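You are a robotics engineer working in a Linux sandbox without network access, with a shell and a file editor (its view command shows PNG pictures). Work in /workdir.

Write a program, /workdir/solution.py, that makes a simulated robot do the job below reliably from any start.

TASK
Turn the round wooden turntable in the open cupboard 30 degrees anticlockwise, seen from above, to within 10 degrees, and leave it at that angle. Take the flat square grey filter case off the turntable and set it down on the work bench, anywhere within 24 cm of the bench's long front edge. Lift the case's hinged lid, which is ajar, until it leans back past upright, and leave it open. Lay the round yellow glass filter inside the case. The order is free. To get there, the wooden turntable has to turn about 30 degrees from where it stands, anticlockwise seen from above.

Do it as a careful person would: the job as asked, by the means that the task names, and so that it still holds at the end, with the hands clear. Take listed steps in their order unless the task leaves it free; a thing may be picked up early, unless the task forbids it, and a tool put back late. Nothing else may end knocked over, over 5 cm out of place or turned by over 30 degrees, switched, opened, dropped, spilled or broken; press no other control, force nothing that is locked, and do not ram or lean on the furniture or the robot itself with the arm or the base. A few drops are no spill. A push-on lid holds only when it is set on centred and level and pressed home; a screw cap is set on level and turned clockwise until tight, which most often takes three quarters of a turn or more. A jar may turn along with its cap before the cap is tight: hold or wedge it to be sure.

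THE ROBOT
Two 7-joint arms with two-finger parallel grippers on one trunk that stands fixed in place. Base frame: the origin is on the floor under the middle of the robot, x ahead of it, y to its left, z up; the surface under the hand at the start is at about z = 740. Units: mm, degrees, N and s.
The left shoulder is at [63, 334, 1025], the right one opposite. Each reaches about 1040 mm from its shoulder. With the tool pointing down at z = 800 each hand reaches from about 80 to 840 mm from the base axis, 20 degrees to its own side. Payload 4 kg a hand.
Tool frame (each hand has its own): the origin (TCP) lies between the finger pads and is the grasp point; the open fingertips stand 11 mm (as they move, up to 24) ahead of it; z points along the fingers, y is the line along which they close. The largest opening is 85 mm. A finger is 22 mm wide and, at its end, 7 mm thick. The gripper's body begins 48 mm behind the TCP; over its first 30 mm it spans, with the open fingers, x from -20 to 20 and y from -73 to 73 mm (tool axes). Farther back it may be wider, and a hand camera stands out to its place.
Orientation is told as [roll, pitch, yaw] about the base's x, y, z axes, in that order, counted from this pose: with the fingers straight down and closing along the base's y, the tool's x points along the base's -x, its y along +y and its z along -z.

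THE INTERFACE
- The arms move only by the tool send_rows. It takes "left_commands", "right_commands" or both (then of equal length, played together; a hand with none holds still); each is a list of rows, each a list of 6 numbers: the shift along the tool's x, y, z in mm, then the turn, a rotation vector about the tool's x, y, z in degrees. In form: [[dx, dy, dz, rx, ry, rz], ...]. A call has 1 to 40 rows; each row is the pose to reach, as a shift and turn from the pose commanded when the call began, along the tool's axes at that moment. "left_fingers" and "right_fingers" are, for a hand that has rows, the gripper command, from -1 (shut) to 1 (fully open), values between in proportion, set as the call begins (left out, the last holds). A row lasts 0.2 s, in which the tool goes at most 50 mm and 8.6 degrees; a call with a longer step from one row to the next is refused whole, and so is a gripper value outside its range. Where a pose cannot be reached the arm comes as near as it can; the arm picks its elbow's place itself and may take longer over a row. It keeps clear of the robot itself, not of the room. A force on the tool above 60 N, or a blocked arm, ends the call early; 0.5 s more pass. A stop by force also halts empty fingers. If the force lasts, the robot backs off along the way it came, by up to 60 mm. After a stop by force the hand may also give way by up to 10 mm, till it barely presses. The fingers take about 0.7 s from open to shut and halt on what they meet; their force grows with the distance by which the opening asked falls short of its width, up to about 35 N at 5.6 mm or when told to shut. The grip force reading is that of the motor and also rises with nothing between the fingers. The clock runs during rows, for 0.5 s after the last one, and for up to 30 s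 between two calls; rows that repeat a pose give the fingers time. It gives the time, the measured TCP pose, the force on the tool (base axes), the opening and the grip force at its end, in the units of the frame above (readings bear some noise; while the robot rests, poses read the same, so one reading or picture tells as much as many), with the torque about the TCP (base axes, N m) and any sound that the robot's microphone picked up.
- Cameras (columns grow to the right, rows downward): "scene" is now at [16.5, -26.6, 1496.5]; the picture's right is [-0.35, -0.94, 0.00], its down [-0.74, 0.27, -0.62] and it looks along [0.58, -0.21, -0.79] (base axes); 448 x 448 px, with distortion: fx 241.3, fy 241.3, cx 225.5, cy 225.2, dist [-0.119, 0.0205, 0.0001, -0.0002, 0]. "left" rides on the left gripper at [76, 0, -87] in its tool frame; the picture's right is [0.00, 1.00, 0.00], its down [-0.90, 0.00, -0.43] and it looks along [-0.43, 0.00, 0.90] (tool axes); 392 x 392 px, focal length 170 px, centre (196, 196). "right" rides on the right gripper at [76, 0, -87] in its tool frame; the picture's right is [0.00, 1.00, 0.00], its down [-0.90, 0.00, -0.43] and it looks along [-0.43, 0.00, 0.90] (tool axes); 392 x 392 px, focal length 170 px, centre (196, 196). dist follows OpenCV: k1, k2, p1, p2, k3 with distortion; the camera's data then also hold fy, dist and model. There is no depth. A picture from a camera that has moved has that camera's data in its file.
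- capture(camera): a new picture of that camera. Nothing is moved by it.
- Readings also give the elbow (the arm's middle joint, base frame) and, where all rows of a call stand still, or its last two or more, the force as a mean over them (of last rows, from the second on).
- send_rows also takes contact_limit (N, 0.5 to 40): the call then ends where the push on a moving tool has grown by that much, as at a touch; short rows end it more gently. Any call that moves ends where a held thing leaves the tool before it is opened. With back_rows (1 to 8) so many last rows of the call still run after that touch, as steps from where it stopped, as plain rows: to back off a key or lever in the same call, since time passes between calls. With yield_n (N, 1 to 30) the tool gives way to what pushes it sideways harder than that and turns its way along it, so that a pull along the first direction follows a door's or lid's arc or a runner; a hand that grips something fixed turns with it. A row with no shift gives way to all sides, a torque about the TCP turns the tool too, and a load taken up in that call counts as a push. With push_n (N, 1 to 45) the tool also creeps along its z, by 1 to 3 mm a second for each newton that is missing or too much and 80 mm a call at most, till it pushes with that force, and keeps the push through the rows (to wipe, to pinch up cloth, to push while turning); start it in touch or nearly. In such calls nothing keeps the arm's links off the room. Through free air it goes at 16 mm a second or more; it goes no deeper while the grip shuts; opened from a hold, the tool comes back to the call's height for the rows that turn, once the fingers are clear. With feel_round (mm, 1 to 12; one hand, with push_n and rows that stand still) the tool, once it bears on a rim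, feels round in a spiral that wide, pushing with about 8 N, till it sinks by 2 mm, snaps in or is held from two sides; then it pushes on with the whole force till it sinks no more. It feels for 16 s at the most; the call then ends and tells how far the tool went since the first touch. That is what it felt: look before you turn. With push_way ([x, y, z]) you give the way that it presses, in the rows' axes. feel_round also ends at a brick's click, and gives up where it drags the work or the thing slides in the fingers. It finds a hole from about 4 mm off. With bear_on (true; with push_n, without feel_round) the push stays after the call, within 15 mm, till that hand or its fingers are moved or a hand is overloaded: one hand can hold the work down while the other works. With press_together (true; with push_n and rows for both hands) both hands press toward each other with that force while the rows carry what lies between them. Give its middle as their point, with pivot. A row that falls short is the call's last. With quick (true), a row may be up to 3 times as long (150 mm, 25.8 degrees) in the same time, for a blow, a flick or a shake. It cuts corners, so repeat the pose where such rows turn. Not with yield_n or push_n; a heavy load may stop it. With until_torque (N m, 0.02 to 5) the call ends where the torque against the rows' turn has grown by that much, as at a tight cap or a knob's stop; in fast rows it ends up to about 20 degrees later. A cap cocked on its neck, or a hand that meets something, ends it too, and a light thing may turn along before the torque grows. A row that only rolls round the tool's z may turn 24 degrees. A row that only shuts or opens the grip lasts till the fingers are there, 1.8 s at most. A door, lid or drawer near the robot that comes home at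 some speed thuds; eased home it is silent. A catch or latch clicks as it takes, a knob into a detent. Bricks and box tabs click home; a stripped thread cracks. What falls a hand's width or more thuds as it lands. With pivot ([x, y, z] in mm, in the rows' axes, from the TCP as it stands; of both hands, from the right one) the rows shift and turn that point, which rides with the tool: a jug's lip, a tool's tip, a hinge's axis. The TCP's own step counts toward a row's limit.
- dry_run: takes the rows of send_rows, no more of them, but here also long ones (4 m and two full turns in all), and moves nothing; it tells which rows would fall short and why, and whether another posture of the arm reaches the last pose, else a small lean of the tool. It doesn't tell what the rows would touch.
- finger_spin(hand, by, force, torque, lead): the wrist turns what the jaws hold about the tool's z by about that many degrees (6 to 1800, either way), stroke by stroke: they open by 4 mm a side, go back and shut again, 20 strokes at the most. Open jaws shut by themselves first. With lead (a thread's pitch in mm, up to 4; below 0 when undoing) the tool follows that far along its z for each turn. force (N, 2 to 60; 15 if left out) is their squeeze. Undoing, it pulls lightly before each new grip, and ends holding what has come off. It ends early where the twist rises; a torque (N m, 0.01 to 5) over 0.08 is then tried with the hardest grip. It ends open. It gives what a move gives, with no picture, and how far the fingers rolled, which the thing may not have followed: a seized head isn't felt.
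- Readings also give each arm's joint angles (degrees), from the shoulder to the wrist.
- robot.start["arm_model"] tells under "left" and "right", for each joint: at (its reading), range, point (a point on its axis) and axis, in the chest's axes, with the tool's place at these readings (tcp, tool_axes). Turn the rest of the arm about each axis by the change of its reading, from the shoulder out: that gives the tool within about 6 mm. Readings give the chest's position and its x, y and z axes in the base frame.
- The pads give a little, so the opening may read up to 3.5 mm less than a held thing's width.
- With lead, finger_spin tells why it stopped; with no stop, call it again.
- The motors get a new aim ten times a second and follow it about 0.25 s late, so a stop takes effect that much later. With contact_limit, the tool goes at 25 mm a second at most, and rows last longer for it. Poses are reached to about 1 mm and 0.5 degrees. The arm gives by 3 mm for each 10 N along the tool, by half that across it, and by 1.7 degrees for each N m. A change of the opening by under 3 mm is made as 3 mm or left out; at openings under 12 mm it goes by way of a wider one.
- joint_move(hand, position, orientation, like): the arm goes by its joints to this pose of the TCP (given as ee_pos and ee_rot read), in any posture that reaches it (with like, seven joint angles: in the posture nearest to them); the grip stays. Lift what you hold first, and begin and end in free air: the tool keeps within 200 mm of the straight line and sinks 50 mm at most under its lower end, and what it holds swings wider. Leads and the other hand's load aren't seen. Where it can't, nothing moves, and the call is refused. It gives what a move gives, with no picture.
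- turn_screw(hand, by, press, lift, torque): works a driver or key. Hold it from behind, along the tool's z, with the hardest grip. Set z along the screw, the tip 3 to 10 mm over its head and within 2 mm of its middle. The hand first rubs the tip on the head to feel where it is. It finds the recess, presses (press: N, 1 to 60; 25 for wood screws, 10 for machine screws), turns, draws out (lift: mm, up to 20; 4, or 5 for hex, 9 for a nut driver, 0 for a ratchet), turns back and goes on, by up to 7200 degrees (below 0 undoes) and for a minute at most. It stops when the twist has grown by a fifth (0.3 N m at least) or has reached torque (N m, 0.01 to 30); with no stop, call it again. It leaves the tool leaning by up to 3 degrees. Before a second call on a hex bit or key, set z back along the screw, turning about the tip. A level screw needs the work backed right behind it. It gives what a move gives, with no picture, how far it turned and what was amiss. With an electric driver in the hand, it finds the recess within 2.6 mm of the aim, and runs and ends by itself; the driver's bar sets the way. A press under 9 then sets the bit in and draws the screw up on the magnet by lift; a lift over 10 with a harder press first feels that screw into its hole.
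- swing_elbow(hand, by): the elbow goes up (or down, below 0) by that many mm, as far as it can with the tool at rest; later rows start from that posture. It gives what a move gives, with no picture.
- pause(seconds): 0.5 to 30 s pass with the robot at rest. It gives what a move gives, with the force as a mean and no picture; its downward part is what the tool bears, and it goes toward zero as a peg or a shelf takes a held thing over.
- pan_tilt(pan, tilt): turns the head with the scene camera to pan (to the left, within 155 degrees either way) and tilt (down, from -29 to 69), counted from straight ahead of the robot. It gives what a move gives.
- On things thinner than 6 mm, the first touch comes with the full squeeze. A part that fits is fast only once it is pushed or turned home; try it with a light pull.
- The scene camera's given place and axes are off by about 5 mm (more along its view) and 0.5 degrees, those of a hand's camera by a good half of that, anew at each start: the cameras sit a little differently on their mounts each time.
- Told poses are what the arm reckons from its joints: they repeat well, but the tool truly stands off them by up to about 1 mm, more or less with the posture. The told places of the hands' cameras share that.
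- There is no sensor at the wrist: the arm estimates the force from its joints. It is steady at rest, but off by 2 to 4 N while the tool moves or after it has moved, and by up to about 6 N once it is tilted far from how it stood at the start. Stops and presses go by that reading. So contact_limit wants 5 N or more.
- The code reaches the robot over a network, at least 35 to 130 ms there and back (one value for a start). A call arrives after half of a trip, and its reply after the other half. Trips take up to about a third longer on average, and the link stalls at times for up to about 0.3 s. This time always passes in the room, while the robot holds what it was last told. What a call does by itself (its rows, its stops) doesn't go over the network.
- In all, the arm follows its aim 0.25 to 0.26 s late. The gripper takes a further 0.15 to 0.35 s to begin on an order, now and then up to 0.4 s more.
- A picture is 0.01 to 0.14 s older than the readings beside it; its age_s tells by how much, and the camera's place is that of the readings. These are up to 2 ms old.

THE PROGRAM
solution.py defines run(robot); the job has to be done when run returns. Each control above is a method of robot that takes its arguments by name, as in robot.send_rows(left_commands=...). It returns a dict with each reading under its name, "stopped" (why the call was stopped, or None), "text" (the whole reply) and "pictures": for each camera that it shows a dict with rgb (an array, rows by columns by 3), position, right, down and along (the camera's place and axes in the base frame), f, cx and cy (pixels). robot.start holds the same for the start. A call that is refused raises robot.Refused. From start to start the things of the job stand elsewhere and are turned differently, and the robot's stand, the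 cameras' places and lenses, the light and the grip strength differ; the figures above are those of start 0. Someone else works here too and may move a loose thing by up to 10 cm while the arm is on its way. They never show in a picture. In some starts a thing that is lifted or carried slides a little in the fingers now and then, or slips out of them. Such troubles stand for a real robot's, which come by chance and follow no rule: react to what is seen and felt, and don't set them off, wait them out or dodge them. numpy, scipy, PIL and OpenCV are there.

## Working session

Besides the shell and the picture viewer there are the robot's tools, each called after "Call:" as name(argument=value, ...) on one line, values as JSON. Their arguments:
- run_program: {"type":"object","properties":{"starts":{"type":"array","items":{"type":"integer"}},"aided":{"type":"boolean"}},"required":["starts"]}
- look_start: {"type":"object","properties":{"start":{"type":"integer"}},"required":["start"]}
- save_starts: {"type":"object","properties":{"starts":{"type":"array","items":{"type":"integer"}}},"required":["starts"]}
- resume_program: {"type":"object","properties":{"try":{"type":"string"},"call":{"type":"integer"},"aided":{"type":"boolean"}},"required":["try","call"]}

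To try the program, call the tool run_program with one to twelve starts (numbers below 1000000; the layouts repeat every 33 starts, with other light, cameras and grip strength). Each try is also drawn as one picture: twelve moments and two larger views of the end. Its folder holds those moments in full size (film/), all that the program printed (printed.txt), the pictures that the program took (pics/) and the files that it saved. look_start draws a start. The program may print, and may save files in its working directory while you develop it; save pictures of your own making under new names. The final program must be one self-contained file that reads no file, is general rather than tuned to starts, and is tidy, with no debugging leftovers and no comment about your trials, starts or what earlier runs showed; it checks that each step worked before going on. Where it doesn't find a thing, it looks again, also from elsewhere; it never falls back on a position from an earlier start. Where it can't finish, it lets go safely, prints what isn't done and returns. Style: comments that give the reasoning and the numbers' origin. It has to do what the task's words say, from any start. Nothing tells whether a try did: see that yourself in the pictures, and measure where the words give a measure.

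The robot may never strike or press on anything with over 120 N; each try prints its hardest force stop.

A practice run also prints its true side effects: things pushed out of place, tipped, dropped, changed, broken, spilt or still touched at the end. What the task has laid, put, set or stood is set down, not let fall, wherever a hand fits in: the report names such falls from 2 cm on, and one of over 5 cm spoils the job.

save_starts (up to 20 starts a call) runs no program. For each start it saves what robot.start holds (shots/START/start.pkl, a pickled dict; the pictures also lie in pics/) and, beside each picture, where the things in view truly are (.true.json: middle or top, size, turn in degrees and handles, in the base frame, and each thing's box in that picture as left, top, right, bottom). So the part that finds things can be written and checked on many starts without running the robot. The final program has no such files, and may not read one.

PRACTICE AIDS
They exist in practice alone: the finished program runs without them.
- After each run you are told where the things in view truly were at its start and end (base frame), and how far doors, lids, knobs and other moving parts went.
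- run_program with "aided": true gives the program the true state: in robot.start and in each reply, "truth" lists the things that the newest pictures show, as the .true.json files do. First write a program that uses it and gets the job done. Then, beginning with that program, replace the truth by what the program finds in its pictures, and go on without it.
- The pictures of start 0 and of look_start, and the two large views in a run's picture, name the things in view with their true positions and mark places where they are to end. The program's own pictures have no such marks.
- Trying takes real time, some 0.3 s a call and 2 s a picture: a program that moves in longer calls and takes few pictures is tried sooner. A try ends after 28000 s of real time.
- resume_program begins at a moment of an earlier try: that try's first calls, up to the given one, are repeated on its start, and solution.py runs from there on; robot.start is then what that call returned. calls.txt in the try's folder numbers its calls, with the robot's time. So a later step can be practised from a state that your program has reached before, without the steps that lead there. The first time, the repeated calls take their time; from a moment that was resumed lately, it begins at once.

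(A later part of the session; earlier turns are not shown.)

View /workdir/runs/108_start452/film.png

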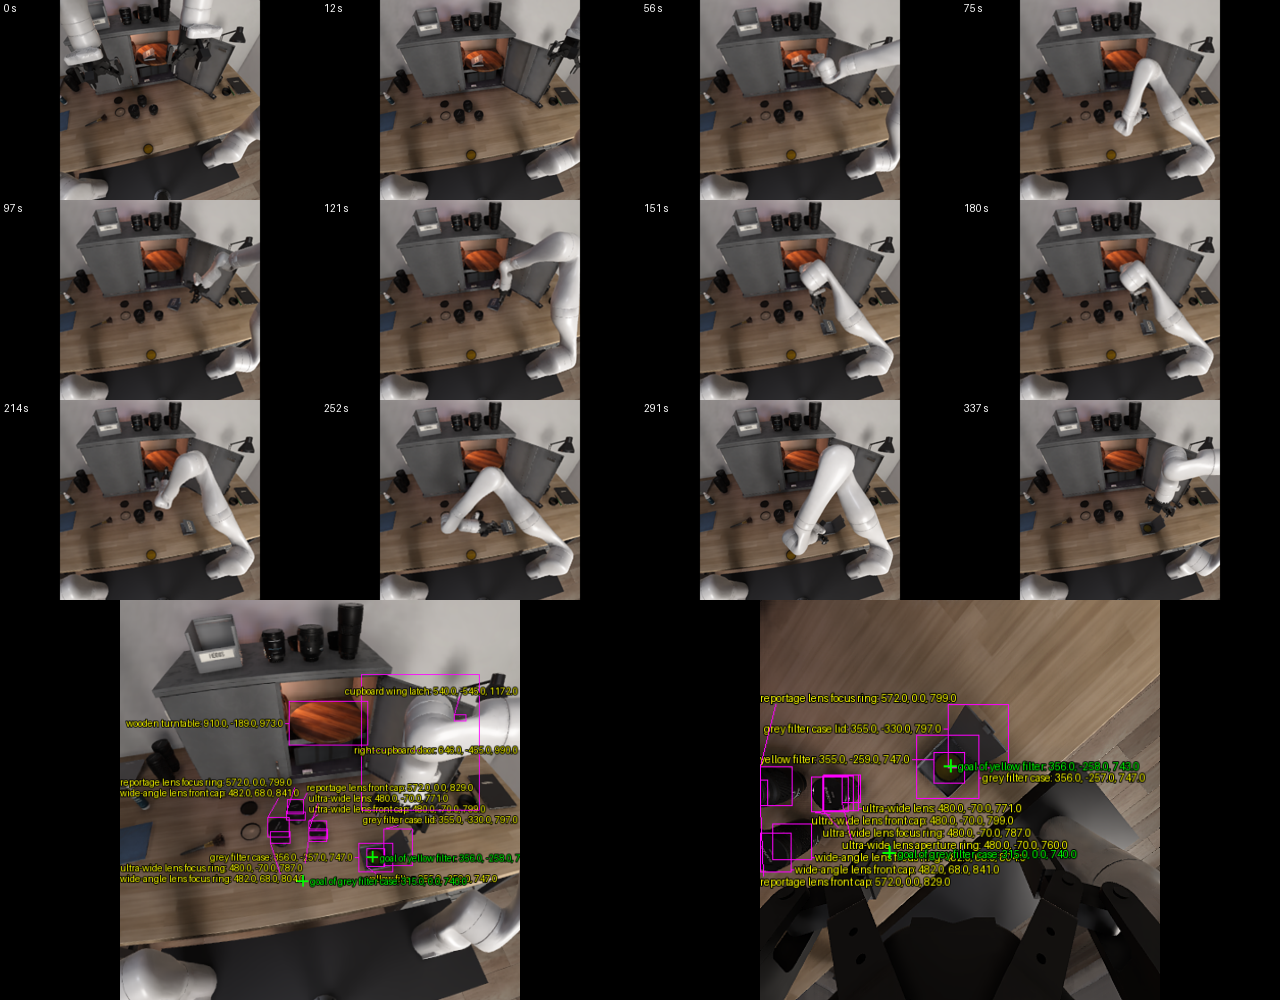

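View /workdir/runs/108_start427/film.png

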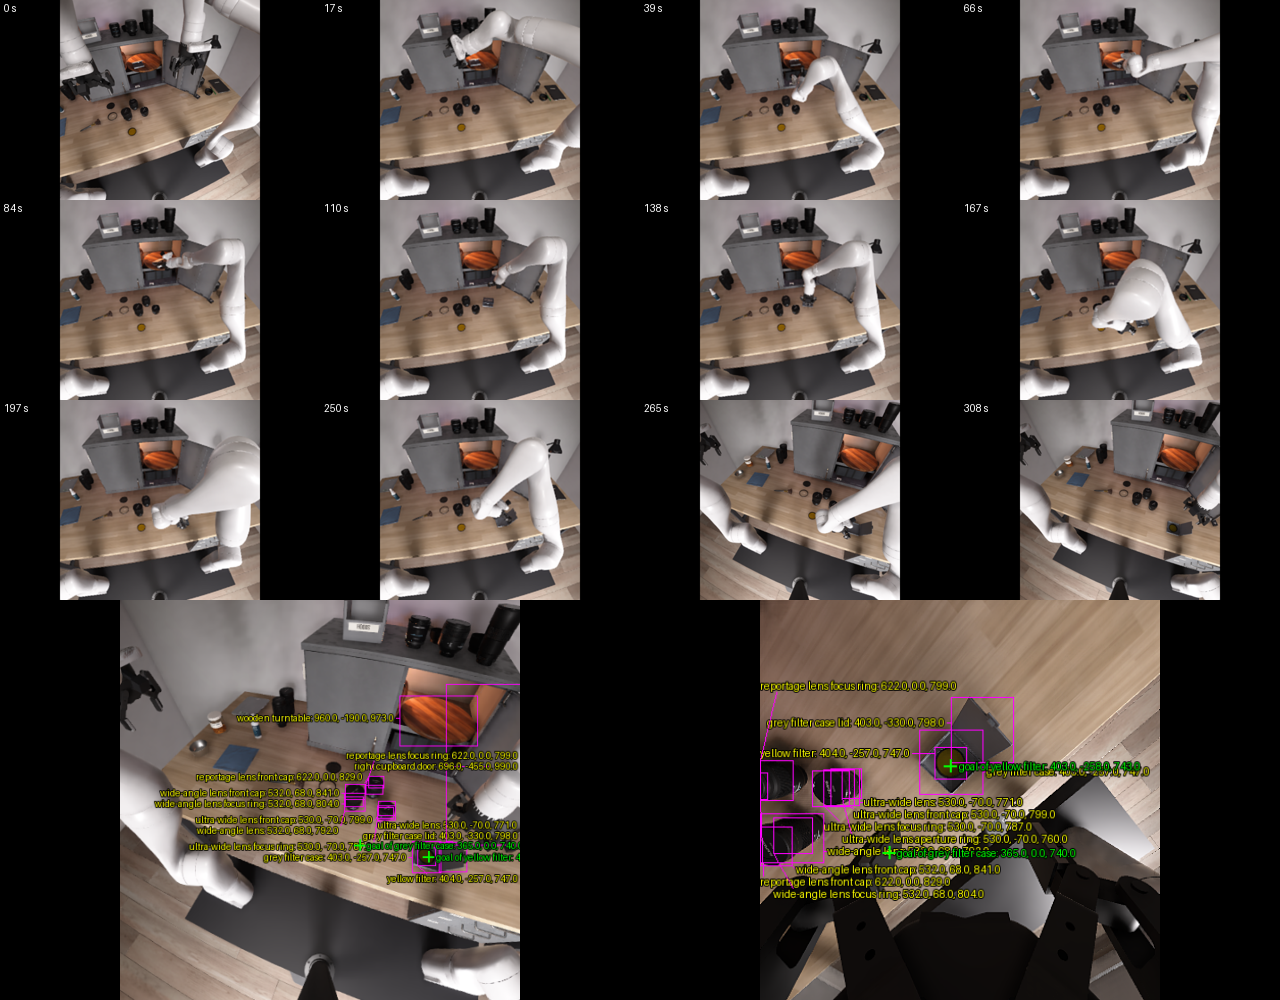

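View /workdir/runs/108_start443/film.png

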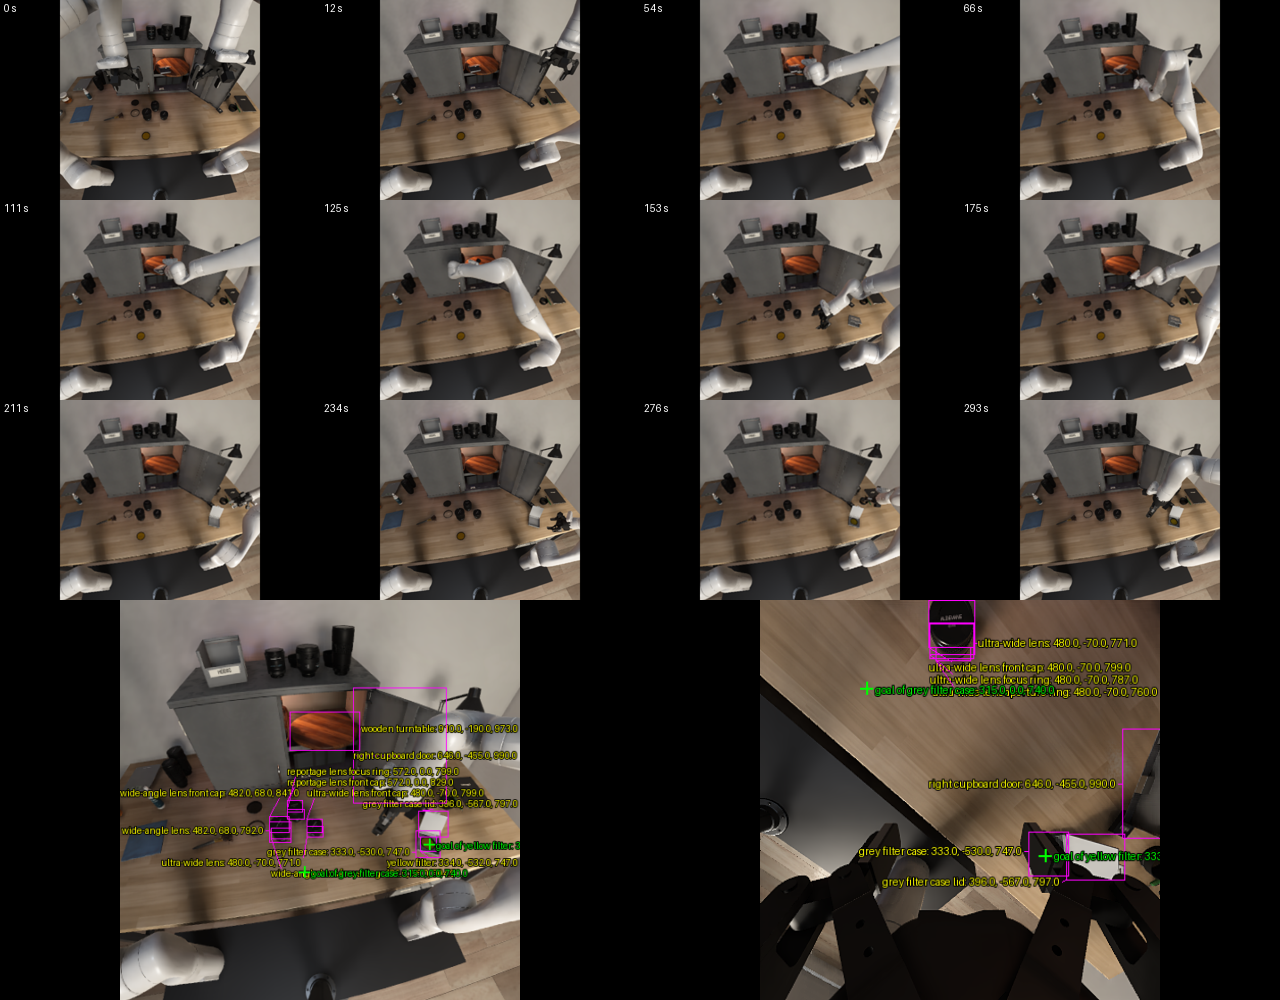

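```bash
cd /workdir && cmp solution.py runs/108_start418/solution.py && echo "same as last run"; grep -nE "open\(|pickle|\.save|imwrite|truth|json|debug|TODO|np\.load|start [0-9]|trial|earlier run|practice" solution.py; echo ---; grep -n "print(" solution.py; echo ---; grep -nE "^(import|from) " solution.py; echo ---; for d in runs/107_* runs/108_*; do echo "$d: $(grep -v '^Done' $d/printed.txt | tr '\n' '|' | cut -c1-260)"; done
```

```text
same as last run
269:        trials = random.multivariate_normal(best, shape, crowd)
270:        trials[0] = best
271:        elite = trials[np.argsort(score(trials))[-crowd // 10:]]
---
1785:            print(f"{name}: {trouble}")
1806:    print("Not done: " + ", ".join(undone) if undone else
---
7:import itertools
8:from contextlib import contextmanager, suppress
9:from dataclasses import dataclass, replace
10:from operator import itemgetter
12:import cv2
13:import numpy as np
14:from scipy import ndimage
15:from scipy.spatial.transform import Rotation
---
runs/107_start398: 
runs/107_start399: opening the lid: the case is no longer where it was|
runs/107_start400: 
runs/107_start401: 
runs/107_start402: 
runs/107_start403: laying the filter in the case: the filter is no longer where it was|
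runs/107_start404: 
runs/107_start405: setting the case on the bench: stopped in row 7 (right hand): the held thing left the tool; the commanded pose is now the measured one|
runs/107_start406: 
runs/107_start407: setting the case on the bench: stopped in row 1 (right hand): the held thing left the tool; the commanded pose is now the measured one|laying the filter in the case: the filter is no longer where it was|laying the filter in the case: stopped in row 11 (right h
runs/107_start408: 
runs/107_start409: 
runs/108_start413: 
runs/108_start414: 
runs/108_start415: 
runs/108_start416: 
runs/108_start417: opening the lid: the case is no longer where it was|
runs/108_start418: 
runs/108_start427: setting the case on the bench: stopped in row 20 (right hand): the held thing left the tool; the commanded pose is now the measured one|
runs/108_start428: 
runs/108_start443: 
runs/108_start444: 
runs/108_start445: 
runs/108_start452: setting the case on the bench: stopped in row 34 (right hand): the held thing left the tool; the commanded pose is now the measured one|
```

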